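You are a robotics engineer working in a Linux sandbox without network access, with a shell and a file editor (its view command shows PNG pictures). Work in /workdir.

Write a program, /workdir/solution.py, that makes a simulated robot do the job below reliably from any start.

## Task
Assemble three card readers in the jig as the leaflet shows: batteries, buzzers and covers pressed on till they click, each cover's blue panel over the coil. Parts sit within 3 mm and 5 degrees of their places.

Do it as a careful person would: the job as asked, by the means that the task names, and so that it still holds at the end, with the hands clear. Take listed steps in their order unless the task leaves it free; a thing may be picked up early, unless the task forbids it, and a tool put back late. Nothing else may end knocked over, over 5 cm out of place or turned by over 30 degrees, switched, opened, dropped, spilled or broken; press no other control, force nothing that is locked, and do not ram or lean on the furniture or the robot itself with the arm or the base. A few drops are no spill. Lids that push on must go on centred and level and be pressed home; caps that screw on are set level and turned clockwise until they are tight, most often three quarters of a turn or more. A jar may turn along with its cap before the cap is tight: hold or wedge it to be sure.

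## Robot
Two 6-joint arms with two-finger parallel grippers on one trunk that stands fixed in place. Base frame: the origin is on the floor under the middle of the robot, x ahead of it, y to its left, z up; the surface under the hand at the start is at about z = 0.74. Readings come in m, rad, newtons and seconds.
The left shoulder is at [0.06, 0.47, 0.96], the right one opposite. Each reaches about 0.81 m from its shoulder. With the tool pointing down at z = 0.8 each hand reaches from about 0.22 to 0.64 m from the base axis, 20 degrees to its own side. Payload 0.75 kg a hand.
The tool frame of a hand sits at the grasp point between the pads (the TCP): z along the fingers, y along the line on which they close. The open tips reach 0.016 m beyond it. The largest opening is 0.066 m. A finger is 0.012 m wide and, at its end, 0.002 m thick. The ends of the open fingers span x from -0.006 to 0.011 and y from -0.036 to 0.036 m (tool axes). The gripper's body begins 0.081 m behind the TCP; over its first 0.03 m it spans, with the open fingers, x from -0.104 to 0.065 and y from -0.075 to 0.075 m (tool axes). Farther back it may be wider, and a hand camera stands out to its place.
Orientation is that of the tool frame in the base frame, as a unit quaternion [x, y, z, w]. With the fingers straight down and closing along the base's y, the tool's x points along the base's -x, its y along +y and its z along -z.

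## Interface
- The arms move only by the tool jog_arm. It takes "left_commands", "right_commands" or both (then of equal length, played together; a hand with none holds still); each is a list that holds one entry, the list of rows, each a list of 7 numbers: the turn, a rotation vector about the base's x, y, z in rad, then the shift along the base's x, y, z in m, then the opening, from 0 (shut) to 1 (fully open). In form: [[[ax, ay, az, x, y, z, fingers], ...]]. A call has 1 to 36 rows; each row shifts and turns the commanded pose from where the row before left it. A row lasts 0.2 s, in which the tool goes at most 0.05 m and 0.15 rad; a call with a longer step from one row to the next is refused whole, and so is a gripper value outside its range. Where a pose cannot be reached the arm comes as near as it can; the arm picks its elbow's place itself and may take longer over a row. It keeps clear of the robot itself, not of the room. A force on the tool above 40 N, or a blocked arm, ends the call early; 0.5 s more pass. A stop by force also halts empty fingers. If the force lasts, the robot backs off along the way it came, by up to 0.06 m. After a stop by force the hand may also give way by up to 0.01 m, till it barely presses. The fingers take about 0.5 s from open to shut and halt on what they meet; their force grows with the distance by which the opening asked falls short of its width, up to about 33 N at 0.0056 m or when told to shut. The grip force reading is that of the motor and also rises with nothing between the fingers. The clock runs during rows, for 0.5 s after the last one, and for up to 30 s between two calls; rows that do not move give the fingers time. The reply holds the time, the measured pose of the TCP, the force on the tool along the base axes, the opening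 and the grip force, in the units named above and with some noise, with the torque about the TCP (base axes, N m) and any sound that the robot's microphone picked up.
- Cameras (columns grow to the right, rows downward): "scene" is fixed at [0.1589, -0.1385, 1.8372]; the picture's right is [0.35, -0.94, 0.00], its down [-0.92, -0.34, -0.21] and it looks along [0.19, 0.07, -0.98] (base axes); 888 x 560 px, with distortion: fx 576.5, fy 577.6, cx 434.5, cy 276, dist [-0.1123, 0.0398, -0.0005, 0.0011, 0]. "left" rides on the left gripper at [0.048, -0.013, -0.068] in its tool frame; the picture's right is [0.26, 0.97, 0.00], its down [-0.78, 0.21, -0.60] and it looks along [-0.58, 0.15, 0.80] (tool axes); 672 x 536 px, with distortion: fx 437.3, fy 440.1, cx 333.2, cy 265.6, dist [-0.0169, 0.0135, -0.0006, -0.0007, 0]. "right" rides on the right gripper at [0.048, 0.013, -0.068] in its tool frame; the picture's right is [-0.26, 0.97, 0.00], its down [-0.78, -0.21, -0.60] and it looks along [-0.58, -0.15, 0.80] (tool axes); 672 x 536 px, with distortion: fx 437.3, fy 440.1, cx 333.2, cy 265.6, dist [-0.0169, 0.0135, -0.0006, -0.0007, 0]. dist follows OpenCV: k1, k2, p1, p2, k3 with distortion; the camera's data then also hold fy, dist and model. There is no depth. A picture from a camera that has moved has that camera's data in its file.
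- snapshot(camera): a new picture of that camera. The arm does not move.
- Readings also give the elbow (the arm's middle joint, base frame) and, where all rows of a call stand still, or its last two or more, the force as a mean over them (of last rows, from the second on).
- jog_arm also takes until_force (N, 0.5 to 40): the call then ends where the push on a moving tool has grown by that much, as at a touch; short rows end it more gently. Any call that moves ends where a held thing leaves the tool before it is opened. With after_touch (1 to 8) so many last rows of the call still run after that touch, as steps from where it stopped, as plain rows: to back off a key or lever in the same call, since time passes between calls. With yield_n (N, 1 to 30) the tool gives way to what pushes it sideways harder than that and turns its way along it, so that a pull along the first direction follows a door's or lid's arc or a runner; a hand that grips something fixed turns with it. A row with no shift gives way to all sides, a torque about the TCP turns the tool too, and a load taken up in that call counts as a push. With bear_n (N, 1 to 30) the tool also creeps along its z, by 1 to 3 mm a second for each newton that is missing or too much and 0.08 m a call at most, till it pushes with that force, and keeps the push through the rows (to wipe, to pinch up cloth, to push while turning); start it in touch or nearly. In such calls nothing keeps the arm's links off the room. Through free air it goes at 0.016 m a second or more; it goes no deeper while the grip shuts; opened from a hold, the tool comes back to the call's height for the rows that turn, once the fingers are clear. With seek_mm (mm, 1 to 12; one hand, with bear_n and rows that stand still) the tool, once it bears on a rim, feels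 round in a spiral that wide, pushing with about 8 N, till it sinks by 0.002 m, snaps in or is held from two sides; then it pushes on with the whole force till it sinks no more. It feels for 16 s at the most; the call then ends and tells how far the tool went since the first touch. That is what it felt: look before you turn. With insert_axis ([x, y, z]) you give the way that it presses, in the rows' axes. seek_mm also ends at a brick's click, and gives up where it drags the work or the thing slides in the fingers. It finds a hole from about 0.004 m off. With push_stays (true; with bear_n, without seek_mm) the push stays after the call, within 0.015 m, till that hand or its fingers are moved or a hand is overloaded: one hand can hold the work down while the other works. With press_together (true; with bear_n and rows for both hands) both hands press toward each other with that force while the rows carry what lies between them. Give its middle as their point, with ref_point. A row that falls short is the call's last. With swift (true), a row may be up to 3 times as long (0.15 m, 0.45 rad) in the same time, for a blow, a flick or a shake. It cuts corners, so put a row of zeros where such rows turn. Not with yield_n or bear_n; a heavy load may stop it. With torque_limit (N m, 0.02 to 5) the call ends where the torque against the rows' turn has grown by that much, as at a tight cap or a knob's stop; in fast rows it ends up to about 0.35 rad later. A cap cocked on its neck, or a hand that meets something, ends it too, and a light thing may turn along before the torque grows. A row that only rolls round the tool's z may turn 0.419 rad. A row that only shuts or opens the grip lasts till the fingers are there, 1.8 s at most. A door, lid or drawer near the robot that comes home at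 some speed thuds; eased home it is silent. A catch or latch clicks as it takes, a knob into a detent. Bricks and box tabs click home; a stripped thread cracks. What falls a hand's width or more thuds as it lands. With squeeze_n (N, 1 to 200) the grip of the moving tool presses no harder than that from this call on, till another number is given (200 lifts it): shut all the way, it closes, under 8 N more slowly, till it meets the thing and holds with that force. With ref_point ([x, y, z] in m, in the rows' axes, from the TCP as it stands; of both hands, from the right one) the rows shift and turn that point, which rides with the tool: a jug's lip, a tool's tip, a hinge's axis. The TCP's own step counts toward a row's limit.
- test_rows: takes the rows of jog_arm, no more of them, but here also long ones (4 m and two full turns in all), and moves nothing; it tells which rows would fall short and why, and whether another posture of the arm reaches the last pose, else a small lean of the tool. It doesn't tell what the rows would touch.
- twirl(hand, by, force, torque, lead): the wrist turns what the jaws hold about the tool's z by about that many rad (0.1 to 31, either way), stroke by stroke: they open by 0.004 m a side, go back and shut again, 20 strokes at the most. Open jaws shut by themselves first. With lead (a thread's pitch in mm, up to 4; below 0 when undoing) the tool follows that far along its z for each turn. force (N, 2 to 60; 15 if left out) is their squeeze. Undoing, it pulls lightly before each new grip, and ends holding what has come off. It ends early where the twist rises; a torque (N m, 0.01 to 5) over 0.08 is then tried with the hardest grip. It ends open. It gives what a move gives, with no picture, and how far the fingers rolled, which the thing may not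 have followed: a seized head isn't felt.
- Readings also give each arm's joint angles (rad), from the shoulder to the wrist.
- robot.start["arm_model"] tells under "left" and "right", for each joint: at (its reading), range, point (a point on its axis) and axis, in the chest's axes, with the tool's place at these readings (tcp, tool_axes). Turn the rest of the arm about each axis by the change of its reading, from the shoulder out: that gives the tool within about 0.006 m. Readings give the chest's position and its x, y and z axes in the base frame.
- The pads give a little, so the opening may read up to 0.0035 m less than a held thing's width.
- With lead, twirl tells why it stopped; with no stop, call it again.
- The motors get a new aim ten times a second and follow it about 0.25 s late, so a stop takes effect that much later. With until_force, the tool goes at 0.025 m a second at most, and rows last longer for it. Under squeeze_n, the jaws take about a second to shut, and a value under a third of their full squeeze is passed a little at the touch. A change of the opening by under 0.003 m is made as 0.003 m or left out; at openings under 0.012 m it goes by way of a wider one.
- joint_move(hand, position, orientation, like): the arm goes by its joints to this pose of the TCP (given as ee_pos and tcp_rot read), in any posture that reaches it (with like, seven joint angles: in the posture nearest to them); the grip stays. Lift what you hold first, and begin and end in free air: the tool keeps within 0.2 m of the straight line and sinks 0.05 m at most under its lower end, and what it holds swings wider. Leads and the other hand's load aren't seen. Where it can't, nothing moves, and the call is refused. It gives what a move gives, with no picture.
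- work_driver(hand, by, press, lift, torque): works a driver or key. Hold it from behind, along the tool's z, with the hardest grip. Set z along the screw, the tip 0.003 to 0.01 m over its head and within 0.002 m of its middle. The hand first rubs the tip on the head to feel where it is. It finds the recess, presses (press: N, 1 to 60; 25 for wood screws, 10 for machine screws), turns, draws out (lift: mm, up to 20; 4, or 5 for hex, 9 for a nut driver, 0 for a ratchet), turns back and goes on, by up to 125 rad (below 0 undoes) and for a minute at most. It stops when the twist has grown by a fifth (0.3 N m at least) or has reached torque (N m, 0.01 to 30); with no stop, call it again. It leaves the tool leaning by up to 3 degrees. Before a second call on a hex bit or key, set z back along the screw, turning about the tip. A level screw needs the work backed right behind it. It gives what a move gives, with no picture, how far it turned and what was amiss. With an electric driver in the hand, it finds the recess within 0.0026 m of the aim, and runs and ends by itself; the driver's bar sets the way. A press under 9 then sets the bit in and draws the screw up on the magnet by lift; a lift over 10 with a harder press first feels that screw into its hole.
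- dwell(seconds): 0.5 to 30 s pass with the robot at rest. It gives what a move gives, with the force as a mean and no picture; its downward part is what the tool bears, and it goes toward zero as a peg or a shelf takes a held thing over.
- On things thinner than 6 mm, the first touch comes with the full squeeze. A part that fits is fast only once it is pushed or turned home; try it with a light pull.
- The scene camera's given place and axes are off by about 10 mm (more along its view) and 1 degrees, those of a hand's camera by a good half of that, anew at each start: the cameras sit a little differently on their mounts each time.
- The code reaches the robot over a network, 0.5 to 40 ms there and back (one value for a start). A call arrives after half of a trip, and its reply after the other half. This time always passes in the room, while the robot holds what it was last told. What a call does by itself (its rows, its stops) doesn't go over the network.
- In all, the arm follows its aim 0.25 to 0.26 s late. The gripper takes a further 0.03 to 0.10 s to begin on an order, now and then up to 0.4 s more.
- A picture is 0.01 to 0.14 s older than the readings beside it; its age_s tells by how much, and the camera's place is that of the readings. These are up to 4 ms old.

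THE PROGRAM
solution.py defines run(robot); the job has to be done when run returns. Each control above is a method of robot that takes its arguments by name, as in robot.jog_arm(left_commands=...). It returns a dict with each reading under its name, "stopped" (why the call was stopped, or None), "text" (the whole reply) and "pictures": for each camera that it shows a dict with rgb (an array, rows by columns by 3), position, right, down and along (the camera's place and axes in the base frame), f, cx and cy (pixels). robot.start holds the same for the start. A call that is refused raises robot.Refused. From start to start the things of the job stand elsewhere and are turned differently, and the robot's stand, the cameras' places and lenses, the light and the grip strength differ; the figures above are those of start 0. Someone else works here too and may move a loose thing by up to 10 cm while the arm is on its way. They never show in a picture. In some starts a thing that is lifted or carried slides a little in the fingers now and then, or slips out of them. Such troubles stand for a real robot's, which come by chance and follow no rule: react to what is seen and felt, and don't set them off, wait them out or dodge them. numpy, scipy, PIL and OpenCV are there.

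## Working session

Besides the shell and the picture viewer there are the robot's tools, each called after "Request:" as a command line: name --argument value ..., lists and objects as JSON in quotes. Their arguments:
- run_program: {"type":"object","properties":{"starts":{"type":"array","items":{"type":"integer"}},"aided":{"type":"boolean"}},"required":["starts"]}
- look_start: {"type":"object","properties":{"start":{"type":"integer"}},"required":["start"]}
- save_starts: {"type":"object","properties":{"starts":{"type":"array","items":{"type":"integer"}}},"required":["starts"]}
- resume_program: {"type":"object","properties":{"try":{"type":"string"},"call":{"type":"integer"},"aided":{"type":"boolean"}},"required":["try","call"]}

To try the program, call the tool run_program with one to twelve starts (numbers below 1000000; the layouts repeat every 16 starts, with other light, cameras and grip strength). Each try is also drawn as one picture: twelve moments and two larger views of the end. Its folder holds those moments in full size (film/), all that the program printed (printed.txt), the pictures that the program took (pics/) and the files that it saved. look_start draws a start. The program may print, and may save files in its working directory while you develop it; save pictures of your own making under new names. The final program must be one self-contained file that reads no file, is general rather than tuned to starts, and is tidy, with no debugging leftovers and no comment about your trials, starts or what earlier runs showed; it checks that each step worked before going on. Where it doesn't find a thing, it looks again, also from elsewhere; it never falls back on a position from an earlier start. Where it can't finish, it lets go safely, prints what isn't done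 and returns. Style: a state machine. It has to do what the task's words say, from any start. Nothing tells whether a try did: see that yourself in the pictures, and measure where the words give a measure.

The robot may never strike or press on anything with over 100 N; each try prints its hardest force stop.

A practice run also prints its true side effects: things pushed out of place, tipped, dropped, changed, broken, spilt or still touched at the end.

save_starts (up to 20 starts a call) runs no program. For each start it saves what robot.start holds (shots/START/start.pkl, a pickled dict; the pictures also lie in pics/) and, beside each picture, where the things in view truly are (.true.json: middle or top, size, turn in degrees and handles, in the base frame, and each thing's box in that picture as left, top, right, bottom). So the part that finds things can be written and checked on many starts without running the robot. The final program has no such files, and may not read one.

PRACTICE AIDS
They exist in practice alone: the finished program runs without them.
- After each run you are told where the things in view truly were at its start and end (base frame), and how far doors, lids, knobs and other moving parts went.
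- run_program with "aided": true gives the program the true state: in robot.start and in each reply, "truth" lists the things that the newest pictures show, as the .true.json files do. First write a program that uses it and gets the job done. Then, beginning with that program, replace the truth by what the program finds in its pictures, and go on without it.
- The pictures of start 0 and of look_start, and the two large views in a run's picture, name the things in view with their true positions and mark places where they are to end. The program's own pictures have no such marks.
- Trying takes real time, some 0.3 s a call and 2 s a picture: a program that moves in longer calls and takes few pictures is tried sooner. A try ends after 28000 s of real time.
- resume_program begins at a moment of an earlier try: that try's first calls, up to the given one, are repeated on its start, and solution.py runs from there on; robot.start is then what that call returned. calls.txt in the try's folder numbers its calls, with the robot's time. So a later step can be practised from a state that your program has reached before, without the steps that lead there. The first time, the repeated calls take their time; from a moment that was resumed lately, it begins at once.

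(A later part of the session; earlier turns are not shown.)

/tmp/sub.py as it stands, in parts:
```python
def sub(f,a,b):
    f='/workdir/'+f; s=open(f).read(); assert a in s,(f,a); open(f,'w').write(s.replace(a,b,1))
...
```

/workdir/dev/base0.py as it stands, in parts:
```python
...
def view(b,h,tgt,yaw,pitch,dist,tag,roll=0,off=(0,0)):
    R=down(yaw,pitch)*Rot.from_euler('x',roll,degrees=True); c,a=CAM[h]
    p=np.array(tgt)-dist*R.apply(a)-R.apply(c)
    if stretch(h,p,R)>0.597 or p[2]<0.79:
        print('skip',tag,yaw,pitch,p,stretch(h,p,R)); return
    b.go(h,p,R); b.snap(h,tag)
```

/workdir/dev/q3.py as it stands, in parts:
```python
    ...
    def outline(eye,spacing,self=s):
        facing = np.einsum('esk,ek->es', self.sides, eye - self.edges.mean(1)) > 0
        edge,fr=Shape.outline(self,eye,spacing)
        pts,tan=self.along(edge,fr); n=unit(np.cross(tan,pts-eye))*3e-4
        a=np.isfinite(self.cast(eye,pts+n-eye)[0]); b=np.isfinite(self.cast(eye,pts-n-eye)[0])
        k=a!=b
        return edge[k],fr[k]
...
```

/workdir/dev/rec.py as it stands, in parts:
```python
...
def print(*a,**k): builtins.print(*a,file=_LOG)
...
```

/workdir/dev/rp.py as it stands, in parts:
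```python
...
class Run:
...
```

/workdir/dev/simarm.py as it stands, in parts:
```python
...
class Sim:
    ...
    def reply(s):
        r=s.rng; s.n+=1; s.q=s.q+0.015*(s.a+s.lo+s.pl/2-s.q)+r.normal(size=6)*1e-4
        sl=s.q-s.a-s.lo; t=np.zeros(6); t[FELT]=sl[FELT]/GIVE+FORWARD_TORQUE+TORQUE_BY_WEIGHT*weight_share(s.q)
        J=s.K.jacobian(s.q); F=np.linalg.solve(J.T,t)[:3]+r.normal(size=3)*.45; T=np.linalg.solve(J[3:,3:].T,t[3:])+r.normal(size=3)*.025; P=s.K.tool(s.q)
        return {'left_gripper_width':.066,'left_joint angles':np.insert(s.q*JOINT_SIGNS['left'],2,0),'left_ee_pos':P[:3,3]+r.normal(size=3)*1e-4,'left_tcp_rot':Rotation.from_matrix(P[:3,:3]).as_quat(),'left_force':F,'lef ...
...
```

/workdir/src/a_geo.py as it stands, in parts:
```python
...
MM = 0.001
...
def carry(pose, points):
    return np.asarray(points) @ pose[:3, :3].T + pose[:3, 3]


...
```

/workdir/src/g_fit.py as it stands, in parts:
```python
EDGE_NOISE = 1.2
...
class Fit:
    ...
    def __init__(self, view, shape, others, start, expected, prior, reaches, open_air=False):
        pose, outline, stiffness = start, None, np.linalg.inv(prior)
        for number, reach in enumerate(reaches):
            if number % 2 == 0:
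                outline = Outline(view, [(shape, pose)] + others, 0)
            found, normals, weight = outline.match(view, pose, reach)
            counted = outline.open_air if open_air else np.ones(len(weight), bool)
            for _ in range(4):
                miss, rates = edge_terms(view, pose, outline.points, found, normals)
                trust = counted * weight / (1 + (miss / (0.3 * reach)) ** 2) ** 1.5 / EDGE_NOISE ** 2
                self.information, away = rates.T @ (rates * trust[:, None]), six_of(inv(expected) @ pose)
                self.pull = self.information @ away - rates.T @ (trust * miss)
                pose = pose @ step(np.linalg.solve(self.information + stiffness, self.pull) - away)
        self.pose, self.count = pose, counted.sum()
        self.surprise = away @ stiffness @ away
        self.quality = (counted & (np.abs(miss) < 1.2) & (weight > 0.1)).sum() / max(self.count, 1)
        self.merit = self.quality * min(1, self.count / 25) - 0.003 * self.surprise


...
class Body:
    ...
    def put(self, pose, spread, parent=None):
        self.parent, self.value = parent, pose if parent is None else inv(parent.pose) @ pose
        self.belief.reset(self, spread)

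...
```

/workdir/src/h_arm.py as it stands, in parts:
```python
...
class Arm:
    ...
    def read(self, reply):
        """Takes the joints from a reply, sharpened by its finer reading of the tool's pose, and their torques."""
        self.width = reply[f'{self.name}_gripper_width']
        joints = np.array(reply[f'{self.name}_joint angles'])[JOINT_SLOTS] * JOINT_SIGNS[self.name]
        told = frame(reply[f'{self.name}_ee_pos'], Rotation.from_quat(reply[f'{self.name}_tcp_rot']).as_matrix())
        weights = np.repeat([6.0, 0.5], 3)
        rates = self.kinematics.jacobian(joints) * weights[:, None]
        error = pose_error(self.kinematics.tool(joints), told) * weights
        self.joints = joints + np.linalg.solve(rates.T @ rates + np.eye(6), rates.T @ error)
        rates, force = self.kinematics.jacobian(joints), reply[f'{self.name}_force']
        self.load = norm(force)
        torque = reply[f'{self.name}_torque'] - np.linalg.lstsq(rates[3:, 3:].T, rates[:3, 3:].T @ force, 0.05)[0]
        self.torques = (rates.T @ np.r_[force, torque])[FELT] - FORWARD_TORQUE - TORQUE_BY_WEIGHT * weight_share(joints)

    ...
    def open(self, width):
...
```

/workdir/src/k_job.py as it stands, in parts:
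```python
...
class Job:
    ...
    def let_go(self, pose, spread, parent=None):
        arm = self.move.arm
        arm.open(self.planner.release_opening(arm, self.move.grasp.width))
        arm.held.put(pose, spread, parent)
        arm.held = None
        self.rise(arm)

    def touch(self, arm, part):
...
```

```bash
cd /workdir && cat src/j_plan.py
```

```text
# ---------------------------------------------------------------- planning

HOVER = 35 * MM
JIG_TO_WALL = 0.238
STAGING_COST, DRAGGING_COST = 6.0, 25.0

# Where a part is gripped, in mm: (yaw of the hand, width) pairs, places along it, lowest tip, rolls in degrees.
GRIPS = {
    'chassis': (((90, 54), (270, 54)), (0, -20, 20), 1.4, (0, -5, 5)),
    'board': (((90, 42), (270, 42)), (-3, -7, 2), 0.3, (0,)),
    'battery': (((90, 18), (0, 32)), (0,), 7.0, (0, -10, 10)),
    'buzzer': (((0, 16),), (0,), 7.0, (0,)),
    'cover': (((90, 54), (270, 54)), (0, -20, 20), 6.0, (0, -6, 6, -12, 12)),
}
PRESS_POINTS = {'chassis': (0, 10, 11.9), 'board': (0, -4, 4.4), 'battery': (0, 0, 14), 'buzzer': (0, 0, 14),
                'cover': (0, 0, 21)}


def rim_points(outline, z, spacing):
    """Points round a polygon at a height, all in mm, as metres."""
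    runs = [np.linspace(a, b, int(norm(b - a) / spacing) + 2)[:-1] for a, b in zip(outline, np.roll(outline, -1, 0))]
    points = np.vstack(runs)
    return np.c_[points, np.full(len(points), z)] * MM


def finger_points(opening):
    half = np.vstack([rim_points(finger_section(opening / MM, back), 16 - back, 3 + back / 4)
                      for back in (0, 2, 4, 7, 10, 14, 19, 25, 32, 40, 50, 62)])
    return np.vstack([half, half * [1, -1, 1]])


BODY_POINTS = np.vstack([rim_points(rect(-30, 65, -75, 75), -81, 10), rim_points(rect(-102, -30, -25, 25), -95, 10),
                         rim_points(rect(-111, 65, -25, 25), -117, 12), rim_points(rect(-45, 65, -75, 75), -125, 15),
                         rim_points(circle(0, 0, 55, 12), -200, 40)])
HAND_CORNERS = np.vstack([rim_points(rect(-2, 9, -35, 35), 16, 99), BODY_POINTS])
HAND_CORNERS = HAND_CORNERS[ConvexHull(HAND_CORNERS).vertices]


def hull_points(shape):
    outline = rect(shape.low[0], shape.high[0], shape.low[1], shape.high[1]) / MM
    return np.vstack([rim_points(outline, z / MM, 8) for z in (shape.low[2], shape.high[2])])


def view_cost(tools):
    """Leaning hands and grazing views are both worse."""
    lean = np.arccos(np.clip(-tools[..., 2, 2], -1, 1))
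    slant = np.arccos(np.clip(0.47 * tools[..., 2, 0] - 0.88 * tools[..., 2, 2], -1, 1))
    return (lean / (35 * DEG)) ** 2 + (np.maximum(slant - 45 * DEG, 0) / (18 * DEG)) ** 2


class Grasp:
    """The tool's pose in a part's frame as the fingers close, and once the part has settled between them."""

    def __init__(self, yaw, pitch, roll, width, along, lowest):
        def placed(rotation):
            pose = frame(rotation=rotation)
            tips = carry(pose, finger_points(width))[:, 2].min()
            return frame(np.r_[[0, along] - carry(pose, TIP - 2 * MM * UP)[:2], lowest - tips], rotation)

        self.pose, self.held, self.width = placed(hand_down(yaw, pitch, roll)), placed(hand_down(yaw, pitch)), width
        self.cost = view_cost(self.held) + (roll / (5 * DEG)) ** 2 + (along / 0.016) ** 2 + 0.3 * (width < 0.02)


def grasps_of(kind):
    sides, places, lowest, rolls = GRIPS[kind]
    return [Grasp(yaw * DEG, pitch * DEG, roll * DEG, width * MM, along * MM, lowest * MM)
            for yaw, width in sides for pitch in range(-40, 51, 5) for roll in rolls for along in places]


def tilts_of(kind):
    """Level and slightly tilted poses in which a part can be let go in its seat, each with its cost."""
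    tilts = [(0.0, np.eye(4))]
    for turn in np.array([[2, 0, 0], [4, 0, 0], [0, 3, 0], [0, 6, 0]]) * DEG:
        lift = np.abs(turn) @ SHAPES[kind].high[[1, 0, 2]]
        if lift < 2.3 * MM:
            tilts += [(1.5 + 0.8 * (lift / MM) ** 2, frame(lift * UP, spin(way * turn))) for way in (1, -1)]
    return sorted(tilts, key=lambda tilt: tilt[0])


def lookouts_of(arm):
    """Poses high over the near half of the bench."""
    poses = [frame([x, y * arm.side, z], hand_down(yaw * DEG, pitch * DEG))
             for x in (0.22, 0.29, 0.36, 0.43) for y in np.arange(0.06, 0.6, 0.1)
             for z, pitch in ((1.0, -24), (0.95, -12), (0.95, 0), (0.95, 12)) for yaw in (-60, 0, 60)]
    return [pose for pose in poses if arm.reaches(pose, -0.1) and carry(pose, BODY_POINTS)[:, 0].max() < 0.55]


class Move:
    """Takes a part to a seat or, with none, to a spot on the bench; with no grasp, by dragging it."""

    def __init__(self, cost, arm, part, grasp=None, turn=None, seat=None, spot=None):
        self.cost, self.arm, self.part, self.grasp, self.turn = cost, arm, part, grasp, turn
        self.seat, self.spot, self.lie = seat, spot, None

    @property
    def tool(self):
        return self.part.pose @ self.turn @ self.grasp.pose


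class Planner:
    def __init__(self, world):
        self.world = world
        self.grasps = {kind: grasps_of(kind) for kind in GRIPS}
        self.turns = {kind: np.array([frame(rotation=rot_z(2 * np.pi * k / count)) for k in range(count)])
                      for kind, count in SYMMETRY.items()}
        self.tilts = {kind: tilts_of(kind) for kind in GRIPS}
        self.fingers, self.setbacks = {}, []
        self.lookouts = [(arm, pose) for arm in world.arms for pose in lookouts_of(arm)]

    def room(self, points):
        """How far each point is from the robot's platform, the bases of its arms and the wall behind the bench."""
        x, y, z = np.moveaxis(points, -1, 0)
        platform = np.maximum(x - 0.18, z - 0.835)
        bases = np.maximum(np.hypot(x - 0.06, np.abs(y) - 0.47) - 0.13, z - 1)
        wall = JIG_TO_WALL - carry(inv(levelled(self.world.jig.pose)), points)[..., 1] if self.world.jig else 0.65 - x
        return np.minimum(np.minimum(platform, bases), wall)

    def gap(self, points, skip=()):
        """The least distance of some points from the known things, up to 2 cm."""
        gap, low, high = 0.02, points.min(0), points.max(0)
        for thing in self.world.things:
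            if thing not in skip and not isinstance(thing.parent, Arm):
                pose = thing.pose
                middle = carry(pose, thing.shape.middle)
                margin = 0.006 + min(thing.doubt, 0.03) if thing.kind == 'leaflet' else 0
                if norm(middle - np.clip(middle, low, high)) < thing.shape.radius + 0.02 + margin:
                    gap = min(gap, thing.shape.distance(carry(inv(pose), points), 0.02 + margin) - margin)
        return gap

    def finger_gap(self, tool, opening, skip=()):
        key = round(opening / MM)
        if key not in self.fingers:
            self.fingers[key] = finger_points(key * MM)
        return self.gap(carry(tool, self.fingers[key]), skip)

    def body_gap(self, tool, skip=()):
        points = carry(tool, BODY_POINTS)
        return min(self.gap(points, skip), points[:, 2].min() - TABLE_Z)

    def opening(self, tool, width, skip):
        """The widest useful opening at which the hand fits round a part on the bench, or None."""
        if self.body_gap(tool, skip) > 6 * MM and self.room(carry(tool, HAND_CORNERS)).min() > 8 * MM:
            for spare in (12, 8, 5):
                opening = min(width + spare * MM, WIDEST)
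                if self.finger_gap(tool, opening, skip) > 1.5 * MM:
                    return opening
        return None

    def fits_seat(self, tool, width, skip, margin=0.4 * MM):
        return self.body_gap(tool, skip) > 3.6 * MM + margin and all(
            self.finger_gap(tool, width + spare, skip) > margin for spare in (0, 4 * MM))

    def release_opening(self, arm, width):
        """How far the fingers can open from the part that they hold."""
        openings = [min(width + spare * MM, WIDEST) for spare in (12, 8, 6)]
        return next((opening for opening in openings if self.finger_gap(arm.pose, opening) > MM), width + 4 * MM)

    def strain(self, arm, tools):
        """How near the arm is to its limits, or to where it had trouble, at these poses; infinite where it cannot work."""
        joints, above = arm.solve(tools), tools.copy()
        above[..., 2, 3] += HOVER
        room = self.room(HAND_CORNERS @ tools[..., :3, :3].swapaxes(-1, -2) + tools[..., None, :3, 3]).min(-1)
        excess = [3 * (joints[..., 1] - 1.1), 0.9 - joints[..., 2], joints[..., 2] - 2.35, 0.6 - joints[..., 4],
                  joints[..., 4] - 1.9, np.abs(joints[..., 5]) - 2.6, 20 * (0.035 - room)]
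        strain = ((np.maximum(excess, 0) / 0.25) ** 2).sum(0)
        for pose in [pose for hand, pose in self.setbacks if hand is arm]:
            turned = 3 - (tools[..., :3, :3] * pose[:3, :3]).sum((-1, -2))
            strain = strain + 1.5 * np.exp(-(norm(tools[..., :2, 3] - pose[:2, 3]) / 0.04) ** 2 - turned / 0.07)
        return np.where(arm.reaches(tools) & arm.reaches(above) & (room > 0.012), strain, np.inf)

    def options(self, arm, kind, pose, held, fits):
        """For each grasp the cost and the best of the part's like turns, with the part at this pose."""
        grasps, turns = self.grasps[kind], self.turns[kind]
        tools = pose @ turns[:, None] @ np.array([grasp.held if held else grasp.pose for grasp in grasps])
        strains = self.strain(arm, tools)
        costs, best = np.full(len(grasps), np.inf), np.zeros(len(grasps), int)
        for g in np.flatnonzero(np.isfinite(strains).any(0)):
            for t in np.argsort(strains[:, g]):
                if np.isfinite(strains[t, g]) and fits(tools[t, g], grasps[g].width):
                    costs[g], best[g] = strains[t, g], t
                    break
        return costs, best

    def spots(self, part):
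        """Poses for a part on the bench as [place, yaw], how cramped each is, and where each small part is in the way."""
        world = self.world
        free = world.bare.astype(np.uint8)
        movable = [thing for thing in world.things if thing.loose and thing.kind in ('battery', 'buzzer')] + [part]
        for thing in sorted(world.things, key=lambda thing: thing not in movable):
            covered = fill_shape(np.zeros_like(free), thing.shape, thing.pose,
                                 lambda points: (points[:, :2] - AREA_LOW) / MAP_CELL)
            if thing not in movable:
                free[covered > 0] = 0
            elif thing.pose[2, 3] < TABLE_Z + 2 * MM:
                free[cv2.dilate(covered, np.ones((5, 5), np.uint8)) > 0] = 1
        room = cv2.distanceTransform(np.pad(free, 1), cv2.DIST_L2, 5)[1:-1, 1:-1] * MAP_CELL
        half = part.shape.high[:2]
        places = world.cells[::2, ::2][room[::2, ::2] > half[0] + 0.01]
        poses = np.array([frame([0, 0, TABLE_Z], rot_z(yaw)) for yaw in np.arange(24) * 15 * DEG])
        poses = np.repeat(poses[None], len(places), 0)
        poses[..., :2, 3] = places[:, None]
        outline = rim_points(rect(*np.outer(half / MM, [-1, 1]).ravel()), 0, 12)
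        points = poses[..., None, :2, 3] + outline[:, :2] @ poses[..., :2, :2].swapaxes(-1, -2)
        cells = np.clip(np.round((points - AREA_LOW) / MAP_CELL).astype(int), 0, np.array(room.shape[::-1]) - 1)
        room, blocked = room[cells[..., 1], cells[..., 0]].min(-1), {}
        for thing in movable:
            if thing is not part:
                local = ((thing.middle[:2] - poses[..., :2, 3])[..., None, :] @ poses[..., :2, :2])[..., 0, :]
                gap = norm(np.maximum(np.abs(local) - half, 0)) - norm(thing.shape.high[:2])
                blocked[thing] = gap < 0.008
                room = np.where(blocked[thing], room, np.minimum(room, gap + 0.006))
        return poses, np.where(room > 0.011, (np.maximum(0.028 - room, 0) / 0.012) ** 2, np.inf), blocked

    def via_spots(self, kind, poses, usable, ends):
        """The cheapest grasp between each spot and one end of a journey: its cost, arm and number."""
        grasps, count = self.grasps[kind], SYMMETRY[kind]
        best = np.full(usable.shape + (3,), np.inf)
        for a, (arm, costs) in enumerate(zip(self.world.arms, ends)):
            near = usable & (norm(poses[..., :3, 3] - arm.kinematics.shoulder) < 0.8)
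            leans = {}
            for g in np.argsort(costs)[:np.isfinite(costs).sum()]:
                leans.setdefault(tuple(np.round(grasps[g].held[:3, :3].ravel(), 3)), g)
            for g in leans.values():
                cost = np.full(usable.shape, np.inf)
                cost[near] = costs[g] + self.strain(arm, poses[near] @ grasps[g].held)
                cost = np.tile(cost.reshape(len(cost), count, -1).min(1), count)
                better = cost < best[..., 0]
                best[better] = np.c_[cost[better], np.tile([a, g], (better.sum(), 1))]
        return best

    def picks(self, part):
        return [self.options(arm, part.kind, part.pose, False, lambda tool, width: self.opening(tool, width, [part]))
                for arm in self.world.arms]

    def drops(self, seat, parts):
        """For each arm and each grasp the cost of putting a part into a seat."""
        own = np.array([grasp.cost for grasp in self.grasps[seat.kind]])
        costs = np.full((len(self.world.arms), len(own)), np.inf)
        for cost, tilt in self.tilts[seat.kind]:
            if costs.min() > 2 * cost:
                costs = np.minimum(costs, [cost + own + self.options(
                    arm, seat.kind, seat.pose @ tilt, True, lambda *hand: self.fits_seat(*hand, parts))[0]
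                    for arm in self.world.arms])
        return costs

    def next_move(self, parts, seats):
        """The cheapest way to bring one of these parts to one of these seats, or nearer to it."""
        kind, arms = parts[0].kind, self.world.arms
        grasps, turns = self.grasps[kind], self.turns[kind]
        picks = {part: self.picks(part) for part in parts}
        drops = {seat: self.drops(seat, parts) for seat in seats}
        moves = []
        for part in parts:
            for seat in seats:
                for arm, (costs, best), drop in zip(arms, picks[part], drops[seat]):
                    g = np.argmin(costs + drop)
                    moves.append(Move(costs[g] + drop[g] + 2 * part.failures, arm, part, grasps[g], turns[best[g]], seat))
        if min(move.cost for move in moves) > STAGING_COST:
            for part in parts:
                moves += self.to_bench(part, picks[part], np.min(list(drops.values()), 0))
        if min(move.cost for move in moves) == np.inf:
            for part in parts:
                moves += self.to_bench(part, picks[part], liking=self.liking_for_the_middle)
        if min(move.cost for move in moves) > DRAGGING_COST:
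            for part in parts:
                if np.min([costs for costs, _ in picks[part]]) > STAGING_COST:
                    moves += self.drags(part)
        move = min(moves, key=lambda move: move.cost)
        return move if np.isfinite(move.cost) else None

    def liking_for_the_middle(self, part, places):
        distances = norm(places - [0.33, 0])
        return np.where(distances < norm(part.middle[:2] - [0.33, 0]) - 0.05, 10 * distances, np.inf)

    def to_bench(self, part, picks, drops=None, liking=None):
        """A move to a spot from which one of `drops` follows, or to one that is liked; a list of one move or none.

        If a small part lies on the best spot, the move is the one that puts that part aside."""
        kind, arms, grasps = part.kind, self.world.arms, self.grasps[part.kind]
        poses, total, blocked = self.spots(part)
        total += sum(blocked.values()) * (1e3 if liking else STAGING_COST) + STAGING_COST + 2 * part.failures
        if liking:
            total += liking(part, poses[..., :2, 3])
        if not (total < 1e3).any():
            return []
        own = np.array([grasp.cost for grasp in grasps])
        legs = [self.via_spots(kind, poses, total < 1e3, [costs + 0.6 * own for costs, _ in picks])]
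        if drops is not None:
            legs.append(self.via_spots(kind, poses, np.isfinite(legs[0][..., 0]), drops))
        total += sum(leg[..., 0] for leg in legs)
        for index in zip(*np.unravel_index(np.argsort(total, axis=None)[:600], total.shape)):
            if total[index] > 1e3:
                break
            spot, blockers = poses[index], [thing for thing, mask in blocked.items() if mask[index]]
            hands = [leg[index][1:].astype(int) for leg in legs]
            if any(self.best_tool(arms[a], kind, spot, grasps[g].held,
                                  lambda tool: self.opening(tool, grasps[g].width, [part] + blockers)) is None
                   for a, g in hands):
                continue
            if not blockers:
                a, g = hands[0]
                return [Move(total[index], arms[a], part, grasps[g], self.turns[kind][picks[a][1][g]], spot=spot)]
            moves = self.to_bench(blockers[0], self.picks(blockers[0]), liking=lambda thing, places: np.where(
                norm(places - spot[:2, 3]) > 0.13, 8 * norm(places - thing.middle[:2]), np.inf))
            for move in moves:
                move.cost = total[index]
            return moves
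        return []

    def drags(self, part):
        """A move that drags a part over the bench to where it is easier to grip; a list of one move or none."""
        poses, total, blocked = self.spots(part)
        shifts = (poses[..., :3, 3] - part.pose[:3, 3]) * [1, 1, 0]
        usable = (poses[..., :3, 0] @ part.pose[:3, 0] > np.cos(8 * DEG)) & (np.abs(norm(shifts) - 0.065) < 0.035)
        own = np.array([grasp.cost for grasp in self.grasps[part.kind]])
        total += self.via_spots(part.kind, poses, usable, [own, own])[..., 0] + 20 * norm(shifts)
        total[~usable | (sum(blocked.values()) > 0)] = np.inf
        hull, tools = carry(part.pose, hull_points(part.shape)), [self.press_tool(arm, part)[0] for arm in self.world.arms]
        for index in zip(*np.unravel_index(np.argsort(total, axis=None)[:np.isfinite(total).sum()], total.shape)):
            way = np.linspace(0, shifts[index], 5)[1:]
            if self.gap(np.vstack(hull + way[:, None]), [part]) < min(5 * MM, self.gap(hull, [part])):
                continue
            for arm, tool in zip(self.world.arms, tools):
                if tool is not None and all(np.isfinite(self.strain(arm, shifted(tool, shift)))
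                                            and self.body_gap(shifted(tool, shift)) > 6 * MM for shift in way):
                    return [Move(DRAGGING_COST + total[index], arm, part, spot=poses[index])]
        return []

    def best_tool(self, arm, kind, pose, hold, fits):
        """The tool's best pose, among a part's like turns, for the part at a pose with the tool at `hold` in it."""
        tools = pose @ self.turns[kind] @ hold
        strains = self.strain(arm, tools) + 0.02 * norm(arm.solve(tools) - arm.joints)
        return next((tools[k] for k in np.argsort(strains) if np.isfinite(strains[k]) and fits(tools[k])), None)

    def seat_tool(self, arm, seat, hold, width, skip=()):
        """The tool's pose that brings a part to its seat, a little tilted if need be."""
        best, least = None, np.inf
        for cost, tilt in self.tilts[seat.kind]:
            tool = None if cost > least else self.best_tool(arm, seat.kind, seat.pose @ tilt, hold,
                                                            lambda tool: self.fits_seat(tool, width, skip, -0.4 * MM))
            if tool is not None and cost + self.strain(arm, tool) < least:
                best, least = tool, cost + self.strain(arm, tool)
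        return best

    def spot_for(self, arm, width):
        """A spot on the bench where an arm can put down what it holds."""
        part = arm.held
        poses, costs, blocked = self.spots(part)
        tools = poses @ inv(part.value)
        costs += self.strain(arm, tools) + 5 * norm(poses[..., :2, 3] - part.middle[:2]) + 1e3 * sum(blocked.values())
        for index in zip(*np.unravel_index(np.argsort(costs, axis=None)[:600], costs.shape)):
            if costs[index] < 1e3 and self.opening(tools[index], width, [part]):
                return poses[index]
        return None

    def press_tool(self, arm, part):
        """The tool's pose with the shut fingertips on a part, leaning along the arm, and the point that touches."""
        top = carry(part.pose, np.array(PRESS_POINTS[part.kind]) * MM)
        way, tips = top - arm.kinematics.shoulder, rim_points(rect(-1.5, 8.5, -1.6, 1.6), 16, 1)
        options = []
        for pitch in np.arange(0, 61, 5) * DEG:
            for twist in np.arange(-150, 151, 30) * DEG:
                rotation = hand_down(np.arctan2(way[1], way[0]), pitch) @ rot_z(twist)
                heights = tips @ rotation[2]
                point = tips[heights < heights.min() + 0.3 * MM].mean(0)
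                tool = frame(top - rotation @ point, rotation)
                cost = 2 * self.strain(arm, tool) + (pitch / (25 * DEG)) ** 2 + 0.3 * abs(twist - arm.joints[5])
                options.append((cost, tool, point))
        for cost, tool, point in sorted(options, key=lambda option: option[0]):
            if np.isfinite(cost) and self.body_gap(tool) > 8 * MM and self.finger_gap(tool, 0, [part]) > 2 * MM:
                return tool, point
        return None, None

    def lookout(self):
        """An arm and a pose, not used before, from which much shows of what is least known of the bench."""
        world, windows = self.world, {}
        rays = np.dstack([*np.meshgrid(np.arange(-20, 21) / 25, np.arange(-16, 17) / 25), np.ones((33, 41))])
        for arm in world.arms:
            owners = first_hits([(fingers_shape(WIDEST), inv(arm.camera.value))], rays.reshape(-1, 3))[3]
            window = (owners.reshape(33, 41) < 0) & (np.abs(rays) < [0.75, 0.59, 2]).all(-1)
            windows[arm] = cv2.erode(window.astype(np.uint8), np.ones((3, 3), np.uint8))
        weights = (world.unseen * world.within(*world.bench()))[::4, ::4]
        points = np.dstack([world.cells[::4, ::4], np.full(weights.shape, TABLE_Z)])

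        def gain(arm, pose):
            camera = pose @ arm.camera.value
            seen = carry(inv(camera), points)
            cells = np.clip(np.round(25 * seen[..., :2] / np.maximum(seen[..., 2:], 0.01)) + [20, 16], 0, [40, 32])
            shown = windows[arm][cells[..., 1].astype(int), cells[..., 0].astype(int)]
            return (weights * shown * world.clarity(camera[:3, 3], 4)).sum() * (0.6 if arm.parked else 1)

        return self.lookouts.pop(int(np.argmax([gain(*lookout) for lookout in self.lookouts])))

    def route(self, arm, goal):
        """Joint angles through which an arm reaches a pose, well clear of everything."""
        load = carry(arm.held.value, hull_points(arm.held.shape)) if arm.held else np.zeros((0, 3))
        hand = np.vstack([BODY_POINTS, finger_points(max(arm.width, arm.grip * WIDEST))[::3], load])

        def clearance(joints):
            points = carry(arm.tool(joints), hand)
            return min(self.gap(points), points[:, 2].min() - TABLE_Z - 0.02, self.room(points).min() - 0.005)

        def drawn_in(pose, height, back):
            inward = unit(np.r_[arm.kinematics.shoulder[:2] - pose[:2, 3], 0])
            return shifted(pose, back * inward + max(height - pose[2, 3], 0) * UP)

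        start, end = arm.pose, arm.solve(goal)
        needed, routes = min(0.016, clearance(arm.joints), clearance(end)) - 0.002, []
        for rise, back in ((None, 0), (0, 0), (0.025, 0), (0.05, 0.02), (0.07, 0.08), (0.1, 0.16)):
            height = min(max(start[2, 3], goal[2, 3]), 0.85) + (rise or 0)
            vias = [] if rise is None else [drawn_in(pose, height, back) for pose in (start, goal)]
            knots = [arm.joints] + [np.clip(arm.solve(via), JOINT_LOW, JOINT_HIGH) for via in vias] + [end]
            path = np.vstack([np.linspace(a, b, int(np.abs(b - a).max() / 0.06) + 3) for a, b in zip(knots, knots[1:])])
            routes.append((min(map(clearance, path)), knots[1:]))
            if routes[-1][0] >= needed:
                break
        return max(routes, key=lambda route: route[0])[1]
```

```bash
cd /workdir && cat dev/rec.py dev/rp.py dev/sub.py pl; ./pl 020_start39 | grep -n -i -E "let_go|recover|inspect:" | head -20
```

```text
# ======== dev recorder (not part of the final file)
import pickle, io, time, traceback, builtins
_G=globals()
_LOG=io.StringIO()
def print(*a,**k): builtins.print(*a,file=_LOG)
np.set_printoptions(precision=1,suppress=True,linewidth=220,floatmode='fixed')
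def mmdeg(e): return np.asarray(e)*([1e3]*3+[1/DEG]*3)
class _P(pickle.Pickler):
    def persistent_id(s,o):
        if isinstance(o,type) and _G.get(o.__name__) is o and o.__name__ not in ('Rotation',): return ('cls',o.__name__)
        if isinstance(o,Shape):
            for k,v in SHAPES.items():
                if v is o: return ('shape',k)
        if isinstance(o,Rec): return ('robot',0)
        if isinstance(o,Planner): return ('planner',0)
        if isinstance(o,np.ndarray) and o.ndim==3 and o.shape[2]==2 and o.size>20000: return ('cells',0)
        if isinstance(o,tuple) and len(o)==2 and isinstance(o[0],np.ndarray) and o[0].dtype==bool: return ('planner',0)
        if isinstance(o,np.ndarray) and o.ndim==2 and o.size>20000 and o.dtype==float and o.shape[0]!=o.shape[1]: return ('unseen',0)
def _dump(o):
    b=io.BytesIO(); _P(b).dump(o); return b.getvalue()
class Rec:
    def __init__(s,r): s._r=r; s.start=r.start; s._log=[]; s._n=0; s._t=0; s._job=None; s._truth=None; s._state=''
    def __getattr__(s,name):
        f=getattr(s._r,name)
        if name=='Refused' or not callable(f): return f
        def call(**k):
            dump=_dump(s._job) if name=='snapshot' else None
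            rep=f(**k); s._n+=1; s._t=rep.get('t',s._t); s._truth=rep.get('truth',s._truth)
            r={a:b for a,b in rep.items() if a not in('pictures','arm_model')}
            r['pictures']={c:{a:b for a,b in p.items() if a!='rgb'} for c,p in (rep.get('pictures') or {}).items()}
            s._log.append(dict(n=s._n,kind=name,args=k,reply=r,dump=dump,state=s._state))
            odd=[l for l in rep['text'].splitlines() if not l.startswith(('t:','left_','right_','chest','truth','taken')) and 'joints allow' not in l and not l.startswith('stops so far')]
            if odd or rep.get('stopped'): print('    #%d'%s._n,rep.get('stopped'),odd)
            return rep
        return call
_R=[None]
def _wrap(cls,name,after=None,before=None):
    f=getattr(cls,name)
    def g(self,*a,**k):
        c=before(self,*a,**k) if before else None
        r=f(self,*a,**k)
        if after: after(self,r,c,*a,**k)
        return r
    g.__name__=name; setattr(cls,name,g)
def _nm(t): return '%s(%.0f,%.0f)'%(t.kind[:4],*(t.pose[:2,3]*1e3))
def _st(name):
    def b(self):
        R=_R[0]; R._state=name; m=self.move; x=''
        if name=='approach': x='%s %s pitch %.0f -> %s cost %.1f'%(m.arm.name,_nm(m.part),np.degrees(np.arcsin(-m.grasp.held[2,0])),('nest %d'%m.seat.nest) if m.seat else 'spot %s'%(m.spot[:2,3]*1e3),m.cost)
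        if name!='choose': print('[#%d %.0fs cpu%.0f] %s %s'%(R._n,R._t,time.process_time(),name.upper(),x),flush=True)
    _wrap(Job,name,before=b)
for _n in STATES_DEV:
    if hasattr(Job,_n): _st(_n)
_wrap(Arm,'lower',before=lambda s,*a,**k:_R[0]._n,after=lambda s,r,c,g,p,*a,**k:print('    lower %d h%.1f'%(_R[0]._n-c,r*1e3),mmdeg(s.error(g,p))))
_wrap(Arm,'line',after=lambda s,r,c,*a,**k:print('    line',mmdeg(s.error(a[-1],TIP))))
def _lean(s,r,c,j,p,f):
    seat=_R[0]._job.move.seat
    if not seat: return print('    drag',carry(s.pose,p)*1e3,np.array(_R[0]._log[-1]['reply'][s.name+'_force']))
    print('    lean %.0f'%abs(f[2]),(carry(inv(seat.pose)@s.pose,p)*1e3-(0 if s.held else np.array(PRESS_POINTS[seat.kind]))),np.array(_R[0]._log[-1]['reply'][s.name+'_force']),'b%.0f'%s.borne,f[:2]@seat.pose[:2,:2])
_wrap(Arm,'lean',after=_lean)
_wrap(Seat,'offset',after=lambda s,r,c,p:print('    offset',mmdeg(six_of(inv(s.like(p))@p))))
_wrap(Arm,'open',after=lambda s,r,c,w:print('    open %.1f -> %.1f'%(w*1e3,s.width*1e3)) if w==0 or abs(w-s.width)>0.001 else None)
def _acc(s,r,c,t,fit):
    s.__dict__.setdefault('_notes',[]).append('%s q%.2f s%.0f'%(t.kind[:4],fit.quality,fit.surprise))
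    if isinstance(t.parent,Arm): print('    held #%d q%.2f n%d s%.0f'%(_R[0]._n,fit.quality,fit.count,fit.surprise),mmdeg(six_of(inv(c)@t.value)))
_wrap(Sight,'accept',before=lambda s,t,f:t.value.copy(),after=_acc)
_wrap(Sight,'measure',after=lambda s,r,c,t,*a,**k:None if r else print('    unseen #%d'%_R[0]._n,_nm(t)))
_wrap(Sight,'review',after=lambda s,r,c,*a,**k:print('    look #%d %s:'%(_R[0]._n,s.arm.name[0]),', '.join(s.__dict__.get('_notes',[]))))
_wrap(Sight,'examine',before=lambda s,*a:len(s.world.things),after=lambda s,r,c,*a:print('    new',_nm(s.world.things[c]),s._notes[-1]) if len(s.world.things)>c else None)
_wrap(World,'forget',before=lambda s,t:print('    forget',_nm(t)))
def run(robot):
    R=_R[0]=Rec(robot)
    try:
        if RESUME:
            import base64,zlib
            cells=np.dstack(np.meshgrid(*(np.arange(a,b,MAP_CELL) for a,b in zip(AREA_LOW,AREA_HIGH))))
            class U(pickle.Unpickler):
                def persistent_load(s,p):
                    k,v=p
                    return {'cls':lambda:_G[v],'shape':lambda:SHAPES[v],'robot':lambda:R,'planner':lambda:None,'cells':lambda:cells,'unseen':lambda:np.full(cells.shape[:2],0.1)}[k]()
            j=R._job=U(io.BytesIO(zlib.decompress(base64.b64decode(RESUME[0])))).load(); R._n=RESUME[1]
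            if '_upgrade' in _G: _upgrade(j)
            j.planner=Planner(j.world); j.survey=getattr(j,RESUME[2])
        else: R._job=Job(R)
        R._job.run()
    except BaseException:
        print(traceback.format_exc())
    print('END t=%.0f calls=%d cpu=%.0f'%(R._t,R._n,time.process_time()))
    text=_LOG.getvalue(); open('log.txt','w').write(text)
    builtins.print('\n'.join([l[:110] for l in text.splitlines() if l[0] not in ' ['][-8:]))
    pickle.dump(dict(log=R._log,start={k:v for k,v in robot.start.items()},end=_dump(R._job)),open('log.pkl','wb'))
exec(open('/workdir/dev/tools.py').read())
import io
_G=globals()
def mmdeg(e): return np.asarray(e)*([1e3]*3+[1/DEG]*3)
_CELLS=np.dstack(np.meshgrid(*(np.arange(a,b,MAP_CELL) for a,b in zip(AREA_LOW,AREA_HIGH))))
class _U(pickle.Unpickler):
    def persistent_load(s,p):
        k,v=p
        return {'cls':lambda:_G[v],'shape':lambda:SHAPES[v],'robot':lambda:None,'planner':lambda:None,'cells':lambda:_CELLS,'unseen':lambda:np.ones(_CELLS.shape[:2])}[k]()
class Run:
    def __init__(s,name):
        s.dir=glob.glob(f'/workdir/runs/{name}')[0]; d=pickle.load(open(s.dir+'/log.pkl','rb')); s.log=d['log']; s.start=d['start']; s.end=d['end']
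        s.by={e['n']:e for e in s.log}; s.snaps=[e['n'] for e in s.log if e['kind']=='snapshot']
        s.files=sorted([f for f in glob.glob(s.dir+'/pics/*.png') if int(os.path.basename(f).split('_')[0])>0],key=lambda f:int(os.path.basename(f).split('_')[0]))[-len(s.snaps):]
    def job(s,n):
        j=_U(io.BytesIO(s.by[n]['dump'] if n else s.end)).load(); return j
    def pic(s,n):
        e=s.by[n]; h=e['args']['camera']; p=dict(e['reply']['pictures'][h]); p['rgb']=cv2.imread(s.files[s.snaps.index(n)])[:,:,::-1].copy(); return h,p
    def sight(s,n):
        j=s.job(n); h,p=s.pic(n); w=j.world; arm=w.arms[h=='right']; S=Sight(w,arm,p); S.job=j; return S
def overlay(S,things=None,f=1,poses=None,crop=None,flip=False):
    items=[]
    for k,th in enumerate(things or S.world.things):
        if S.shows(th):
            P=S.in_camera(th.pose) if poses is None else poses[k]
            o=Outline(S.view,[(th.shape,P)]+S.scene(th),0); px=S.view.pixels(carry(P,o.points))
            if len(px)==0: continue
            fo,no,w=o.match(S.view,P,3); ok=(np.abs(((fo-px)*no).sum(1))<1.2)&(w>0.1)
            items+=[(px[ok],(0,255,0)),(px[~ok],(0,0,255))]
    return draw(S.view,items,f,crop,flip)
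def truth_at(R,n):
    for k in range(n,0,-1):
        t=R.by[k]['reply'].get('truth')
        if t: return t
    return R.start.get('truth',[])
def errs(j,T):
    out=[]
    for th in j.world.things:
        tt=[t for t in T if KIND.get(t['name'])==th.kind]
        if not tt or isinstance(th.parent,Arm): continue
        d=[norm(np.array(t['centre'][:2])-th.pose[:2,3]) for t in tt]; t=tt[np.argmin(d)]
        if min(d)>0.03: continue
        sd=np.sqrt(np.diag(th.belief.doubt(th.links(frame(th.pose[:3,3])))))
        out.append('%s %+.0f,%+.0f,%+.1f (%.1f,%.1f)'%(th.kind[:4],*(th.pose[:2,3]-t['centre'][:2])*1e3,(th.pose[2,3]-t['foot_top_z'][0])*1e3,sd[0]*1e3,sd[1]*1e3))
    return out
def readq(r,h):
    K=KS[h]; joints=np.array(r[f'{h}_joint angles'])[JOINT_SLOTS]*JOINT_SIGNS[h]; told=toolpose(r,h); w=np.repeat([6.0,0.5],3)
    J=K.jacobian(joints)*w[:,None]; e=pose_error(K.tool(joints),told)*w
    return joints+np.linalg.solve(J.T@J+np.eye(6),J.T@e)
def motions(R):
    cmd={}; last={}; out=[]
    for e in R.log:
        a=e['args']
        if e['kind']=='joint_move':
            h=a['hand']; cmd[h]=frame(a['position'],Rotation.from_quat(a['orientation']).as_matrix()); last[h]=(KS[h].solve(cmd[h]),readq(e['reply'],h))
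        elif e['kind']=='jog_arm':
            h='left' if 'left_commands' in a else 'right'; rows=np.array(a[h+'_commands'][0]); path=[]
            if h not in cmd: continue
            for r in rows: cmd[h]=frame(cmd[h][:3,3]+r[3:6],spin(r[:3])@cmd[h][:3,:3]); path.append(KS[h].solve(cmd[h]))
            q=readq(e['reply'],h); out.append(dict(n=e['n'],h=h,state=e['state'],rows=len(rows),path=np.array(path),aim=path[-1],q=q,aim0=last[h][0],q0=last[h][1],t=e['reply']['t'],grip=rows[-1,6])); last[h]=(path[-1],q)
    return out
def sub(f,a,b):
    f='/workdir/'+f; s=open(f).read(); assert a in s,(f,a); open(f,'w').write(s.replace(a,b,1))
def between(f,a,b,new):
    """replace from the start of a up to the start of b"""
    f='/workdir/'+f; s=open(f).read(); i=s.index(a); j=s.index(b,i+1) if b else len(s); open(f,'w').write(s[:i]+new+s[j:])
#!/bin/bash
# pl RUN : printed log without noise
f=$(ls -d /workdir/runs/$1)/log.txt; [ -f $f ] || f=$(dirname $f)/printed.txt
sed -E "s/,? ?'stops so far[^']*'//" $f | grep -v -E '^    #[0-9]+ None \[\]' | sed -E 's/ +/ /g; s/\[ /[/g; s/ cpu[0-9]+//'
229:inspect: the board of reader 1 does not show in its place
230:[#308 392s] RECOVER 
```

```bash
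cd /workdir && cat dev/b2.py; cat dev/b1.py; ls /tmp/bench.pkl; ls runs | tr '\n' ' '; du -sh runs; df -h /workdir | tail -1
```

```text
# fit quality and recovery from a wrong prior, per kind and role
exec(open('/workdir/dev/rp.py').read())
import collections
from multiprocessing import Pool
B=pickle.load(open('/tmp/bench.pkl','rb'))
if len(sys.argv)>1: B=[b for b in B if b[2] in sys.argv[1:]]
def one(i):
    name,n,k,r,dump,h,p=B[i]; j=_U(io.BytesIO(dump)).load(); S=Sight(j.world,j.world.arms[h=='right'],p); part=j.move.part
    held=isinstance(part.parent,Arm); spread=between_fingers(part.value,SLIPPED)*3 if held else (NUDGED if r!='seated' else spread_of(3,4))
    f=max(S.fit(part),S.fit(part,spread),key=lambda f:f.merit if f else -9)
    if f is None: return None
    col=S.colours(part,f.pose)[1]
    rng=np.random.default_rng(i); v=part.value.copy(); cov=variance(spread)
    d=np.linalg.cholesky(cov)@rng.normal(size=6)*0.8; part.value=v@step(d); g=S.fit(part,spread); part.value=v
    e=norm(carry(g.pose,part.shape.middle)-carry(f.pose,part.shape.middle)) if g else 9
    part.value=v@step(np.r_[part.shape.high[0]*1.2,part.shape.high[1]*0.5,0,0,0,0.5]); w=S.fit(part); cw=S.colours(part,w.pose)[1] if w else 0
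    return k,r,f.merit,col,e,g.merit if g else 0,w.merit if w else 0,cw,name,n
with Pool(2) as P: res=[r for r in P.map(one,range(len(B))) if r]
D=collections.defaultdict(list)
for r in res: D[r[0]].append(r)
for k,v in sorted(D.items()):
    a=np.array([x[2:8] for x in v])
    print('%-8s n%3d merit p2/10/50 %.2f %.2f %.2f  <0.5:%2d  col p2/10 %.2f %.2f | off>1mm %2d of which merit>.55 %2d | wrong merit p50/95/max %.2f %.2f %.2f'%(k,len(v),*np.percentile(a[:,0],[2,10,50]),(a[:,0]<0.5).sum(),*np.percentile(a[:,1],[2,10]),(a[:,2]>0.001).sum(),((a[:,2]>0.001)&(a[:,3]>0.55)).sum(),*np.percentile(a[:,4],[50,95,100])))
print([(r[8],r[9],r[0],r[1],round(r[2],2)) for r in sorted(res,key=lambda r:r[2])[:6]])
# collects a benchmark: (run, n, role) with the job's part in view
exec(open('/workdir/dev/rp.py').read())
import random; random.seed(1); out=[]
for d in sorted(glob.glob('/workdir/runs/019_*')+glob.glob('/workdir/runs/020_*')):
    name=os.path.basename(d); R=Run(name); c=[]
    for n in R.snaps:
        st=R.by[n]['state']
        if st not in('approach','grip','insert','inspect'): continue
        j=R.job(n)
        if j.world.belief.covariance.shape[0]!=j.world.belief.covariance.shape[1]: continue
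        p=j.move.part; held=isinstance(p.parent,Arm)
        if st=='approach':
            nx=[m for m in R.snaps if m>n]
            if not nx or R.by[nx[0]]['state']!='grip': continue
        role={'approach':'hover','inspect':'seated'}.get(st) or ('held' if held and st=='grip' else 'over' if held else 'close')
        c.append((p.kind,role,n))
    random.shuffle(c); seen=set()
    for k,r,n in c:
        if (k,r) in seen: continue
        seen.add((k,r)); h,p=R.pic(n); out.append((name,n,k,r,R.by[n]['dump'],h,p))
    for a,b,r in (('020_start37',422,'over'),('020_start32',451,'hover'),('020_start32',456,'close'),('020_start32',484,'close'),('020_start29',535,'close'),('019_start2',499,'over')):
        if a==name: h,p=R.pic(b); out.append((name,b,R.job(b).move.part.kind,r,R.by[b]['dump'],h,p))
pickle.dump(out,open('/tmp/bench.pkl','wb')); print(len(out))
/tmp/bench.pkl
002_start0 003_start0 004_start0 005_start1 005_start14 005_start6 006_start3 006_start7 007_start1 007_start8 008_start6 009_start22 009_start38 009_start54 009_start6 010_start6 011_start22 011_start6 012_start0 012_start4 012_start7 012_start8 013_start6 014_start22 014_start38 014_start54 014_start6 015_start10 015_start11 015_start12 015_start14 015_start15 015_start3 015_start6 015_start7 016_start3 017_start3 018_start3 019_start13 019_start2 019_start23 019_start27 019_start28 019_start30 019_start5 019_start9 020_start17 020_start20 020_start24 020_start26 020_start29 020_start31 020_start32 020_start35 020_start37 020_start39 020_start43 020_start44 3.7G	runs
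/dev/vda        252G  5.7G   76G   7% /
```

```bash
cd /workdir && ./pl 020_start39 | sed -n 195,245p; cat > /tmp/a.py <<'E'
exec(open('/workdir/dev/rp.py').read())
R=Run('020_start39')
for n in range(288,304):
    e=R.by[n]; r=e['reply']
    if e['kind']=='snapshot': print(n,'snap'); continue
    h='left' if 'left_commands' in e['args'] or e['args'].get('hand')=='left' else 'right'
    print(n,e['state'],h,len(e['args'].get(h+'_commands',[[]])[0]),round(e['args'][h+'_commands'][0][-1][6]*66,1),r[h+'_gripper_width'],r[h+'_grip_force'],r[h+'_ee_pos'],r[h+'_force'])
E
OMP_NUM_THREADS=1 python3 /tmp/a.py
```

```text
 lower 1 h-0.4 [0.3 0.4 0.4 0.3 -0.1 -0.2]
 lower 7 h2.1 [-1.0 -0.6 -2.2 0.1 0.0 -0.1]
 line [0.8 1.2 2.4 -0.0 0.2 -0.2]
[#266 349s] INSPECT 
 look #267 r: chas q0.65 s0, boar q0.87 s0, jig q0.86 s0, chas q0.76 s1
 offset [-0.5 0.5 0.6 -0.3 -0.1 0.0]
[#267 349s] APPROACH right boar(363,98) pitch 40 -> nest 0 cost 4.9
 look #270 r: boar q0.69 s3
[#270 359s] GRIP 
 lower 5 h0.1 [0.4 0.6 -0.1 -0.2 -0.2 0.2]
 lower 1 h-1.6 [0.4 1.5 1.6 0.1 -0.1 0.2]
 lower 4 h-0.2 [-0.3 2.9 0.2 0.1 -0.2 0.2]
 open 0.0 -> 40.8
 line [0.9 0.9 3.2 0.1 -0.3 0.4]
 held #285 q0.64 n633 s44 [0.1 0.6 2.3 -0.1 -7.3 0.8]
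 look #285 r: boar q0.64 s44
[#285 371s] BRING 
[#286 373s] INSERT 
 look #287 r: jig q0.76 s2, boar q0.73 s2
 line [-0.3 0.6 2.9 0.3 -0.1 0.0]
 lower 1 h-0.1 [-0.2 0.3 0.1 0.3 -0.1 -0.1]
 look #291 r: jig q0.56 s1, boar q0.74 s2
 lower 1 h-0.6 [0.1 0.6 0.6 0.5 -0.2 -0.0]
 lower 8 h1.7 [-0.9 -0.3 -1.6 0.1 0.0 -0.1]
 open 46.0 -> 47.2
 line [-0.0 0.6 4.2 0.3 -0.2 0.5]
[#302 386s] INSPECT 
 unseen #303 chas(508,-51)
 unseen #303 boar(530,-51)
 unseen #305 chas(508,-51)
 unseen #305 boar(530,-51)
 unseen #307 chas(508,-51)
 unseen #307 boar(530,-51)
 forget boar(530,-51)
inspect: the board of reader 1 does not show in its place
[#308 392s] RECOVER 
 #309 None ['heard: thud']
 look #310 r: leaf q1.00 s1
[#310 392s] SEARCH 
 unseen #312 chas(507,-52)
 look #312 r: leaf q0.86 s3, jig q0.68 s1, chas q0.67 s2, chas q0.65 s0, boar q0.90 s1, batt q0.92 s0, batt q0.95 s1, buzz q0.75 s0
[#312 397s] SEARCH 
 unseen #314 chas(507,-51)
 look #314 r: leaf q0.86 s1, jig q0.71 s1, chas q0.69 s1, chas q0.70 s0, boar q0.91 s0, cove q0.98 s0, batt q0.96 s0, batt q1.00 s0, buzz q0.85 s0, batt q1.00 s1, buzz q0.92 s0
[#314 401s] SEARCH 
 look #316 r: cove q1.00 s1, buzz q0.91 s2
[#316 406s] SEARCH 
 look #318 r: cove q1.00 s2, cove q1.00 s0, cove q0.95 s1, buzz q0.92 s0, buzz q1.00 s0
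[#318 410s] SEARCH 
 unseen #320 chas(506,-52)
 look #320 r: leaf q0.85 s1, jig q0.59 s1, chas q0.62 s1, boar q0.82 s1
288 insert right 4 0.0 0.0408 33.3 [0.5205, -0.0595, 0.796] [2.0, 2.4, 2.4]
289 insert right 1 0.0 0.0408 33.1 [0.52, -0.0596, 0.7948] [1.5, 2.3, 3.7]
290 insert right 2 0.0 0.0408 33.4 [0.5199, -0.0597, 0.7945] [1.5, 1.7, 2.7]
291 snap
292 insert right 1 0.0 0.0408 32.5 [0.5196, -0.0601, 0.7918] [-0.6, -1.3, 2.1]
293 insert right 1 0.0 0.0408 32.6 [0.5194, -0.0596, 0.7891] [-1.7, -1.5, 2.1]
294 insert right 1 0.0 0.0408 32.9 [0.5196, -0.0599, 0.7868] [-1.4, -1.8, 3.9]
295 insert right 1 0.0 0.0408 33.1 [0.5191, -0.0604, 0.7838] [-4.2, -4.2, 4.1]
296 insert right 1 0.0 0.0408 33.1 [0.5194, -0.0603, 0.7828] [-3.7, -3.3, 3.8]
297 insert right 1 0.0 0.0408 33.3 [0.5198, -0.06, 0.7826] [-2.3, -1.8, 3.9]
298 insert right 1 0.0 0.0408 32.3 [0.5203, -0.0599, 0.7829] [-0.9, 0.2, 4.6]
299 insert right 1 0.0 0.0408 32.3 [0.5203, -0.0598, 0.7829] [-3.9, -4.3, 7.7]
300 insert right 1 0.0 0.0408 33.3 [0.5203, -0.0598, 0.7828] [-3.4, -2.5, 4.8]
301 insert right 1 46.0 0.0472 4.4 [0.5194, -0.0588, 0.7825] [-3.3, -4.4, 3.8]
302 insert right 6 46.0 0.0472 4.1 [0.5191, -0.0588, 0.8131] [1.1, -0.7, -6.6]
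303 snap
```

```bash
cd /workdir && export OMP_NUM_THREADS=1 OPENBLAS_NUM_THREADS=1 && cat > /tmp/e.py <<'E'
exec(open('/workdir/dev/sub.py').read())
sub('src/h_arm.py',"        self.width = reply[f'{self.name}_gripper_width']\n","        self.width, self.squeeze = reply[f'{self.name}_gripper_width'], reply[f'{self.name}_grip_force']\n")
sub('src/k_job.py',"""self.move.grasp.width))
        arm.held.put(""","""self.move.grasp.width))
        for _ in range(2):
            if arm.squeeze > 1.5:
                arm.open(arm.width + 5 * MM)
        arm.held.put(""")
sub('src/g_fit.py',"(np.abs(miss) < 1.2)","(np.abs(miss) < tolerance)")
sub('src/g_fit.py',"        self.quality = ","        tolerance = np.maximum(EDGE_NOISE, 0.3 * MM * view.focal[0] / carry(pose, outline.points)[:, 2])\n        self.quality = ")
E
python3 /tmp/e.py; head -5 dev/tools.py; time python3 dev/b2.py battery buzzer
```

```text
import sys,os,pickle,json,glob,time
for _f in sorted(glob.glob('/workdir/src/*.py')):
    exec(compile(open(_f).read(),_f,'exec'))
np.set_printoptions(precision=3,suppress=True,linewidth=200)
def loadlog(run): return pickle.load(open(glob.glob(f'/workdir/runs/{run}*/log.pkl')[0],'rb'))
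battery  n 80 merit p2/10/50 0.49 0.72 0.94  <0.5: 2  col p2/10 0.33 0.46 | off>1mm  7 of which merit>.55  5 | wrong merit p50/95/max 0.06 0.11 0.14
buzzer   n 82 merit p2/10/50 0.46 0.61 0.81  <0.5: 4  col p2/10 0.72 0.76 | off>1mm 11 of which merit>.55  6 | wrong merit p50/95/max 0.05 0.18 0.22
[('019_start27', 684, 'buzzer', 'over', np.float64(0.41)), ('019_start2', 499, 'buzzer', 'over', np.float64(0.43)), ('020_start32', 456, 'battery', 'close', np.float64(0.46)), ('020_start32', 451, 'battery', 'hover', np.float64(0.47)), ('019_start9', 501, 'buzzer', 'over', np.float64(0.48)), ('020_start29', 535, 'buzzer', 'close', np.float64(0.5))]
real	0m28.448s
user	0m50.078s
sys	0m3.623s
```

```bash
cd /workdir && export OMP_NUM_THREADS=1 OPENBLAS_NUM_THREADS=1 && cat dev/z7.py; python3 dev/z7.py 019_start27:684 019_start2:499 020_start32:456 020_start32:451 019_start9:501 020_start29:535
```

```text
exec(open('/workdir/dev/rp.py').read())
ims=[]
for a in sys.argv[1:]:
    r,n=a.split(':'); R=Run(r); S=R.sight(int(n)); part=S.job.move.part
    c=np.clip(S.view.pixels(carry(inv(S.arm.camera.pose),part.middle)),[130,110],[540,420]); crop=(c[0]-130,c[1]-110,c[0]+130,c[1]+110)
    f=S.fit(part); w=S.fit(part,between_fingers(part.value,SLIPPED)*6 if S.arm.held else NUDGED)
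    im=overlay(S,[part],f=2,crop=crop,poses=[max(f,w,key=lambda f:f.merit).pose]); cv2.putText(im,a,(5,25),0,0.7,(0,0,255),2); ims.append(im)
    print(a,'fit q%.2f n%d'%(f.quality,f.count),'wider q%.2f s%.1f'%(w.quality,w.surprise),np.round(S.colours(part),2),np.round(S.colours(part,w.pose),2))
grid(ims,4,'z7.png')
019_start27:684 fit q0.39 n71 wider q0.44 s0.1 [0.98 0.93] [0.98 0.93]
019_start2:499 fit q0.41 n91 wider q0.45 s0.0 [1.   0.88] [1.   0.88]
020_start32:456 fit q0.47 n126 wider q0.44 s0.4 [1.   0.72] [1.   0.72]
020_start32:451 fit q0.49 n105 wider q0.49 s0.7 [1.   0.76] [1.   0.79]
019_start9:501 fit q0.48 n82 wider q0.48 s0.1 [1.   0.89] [1.   0.89]
020_start29:535 fit q0.50 n78 wider q0.49 s0.5 [1.   0.78] [1.   0.78]
```

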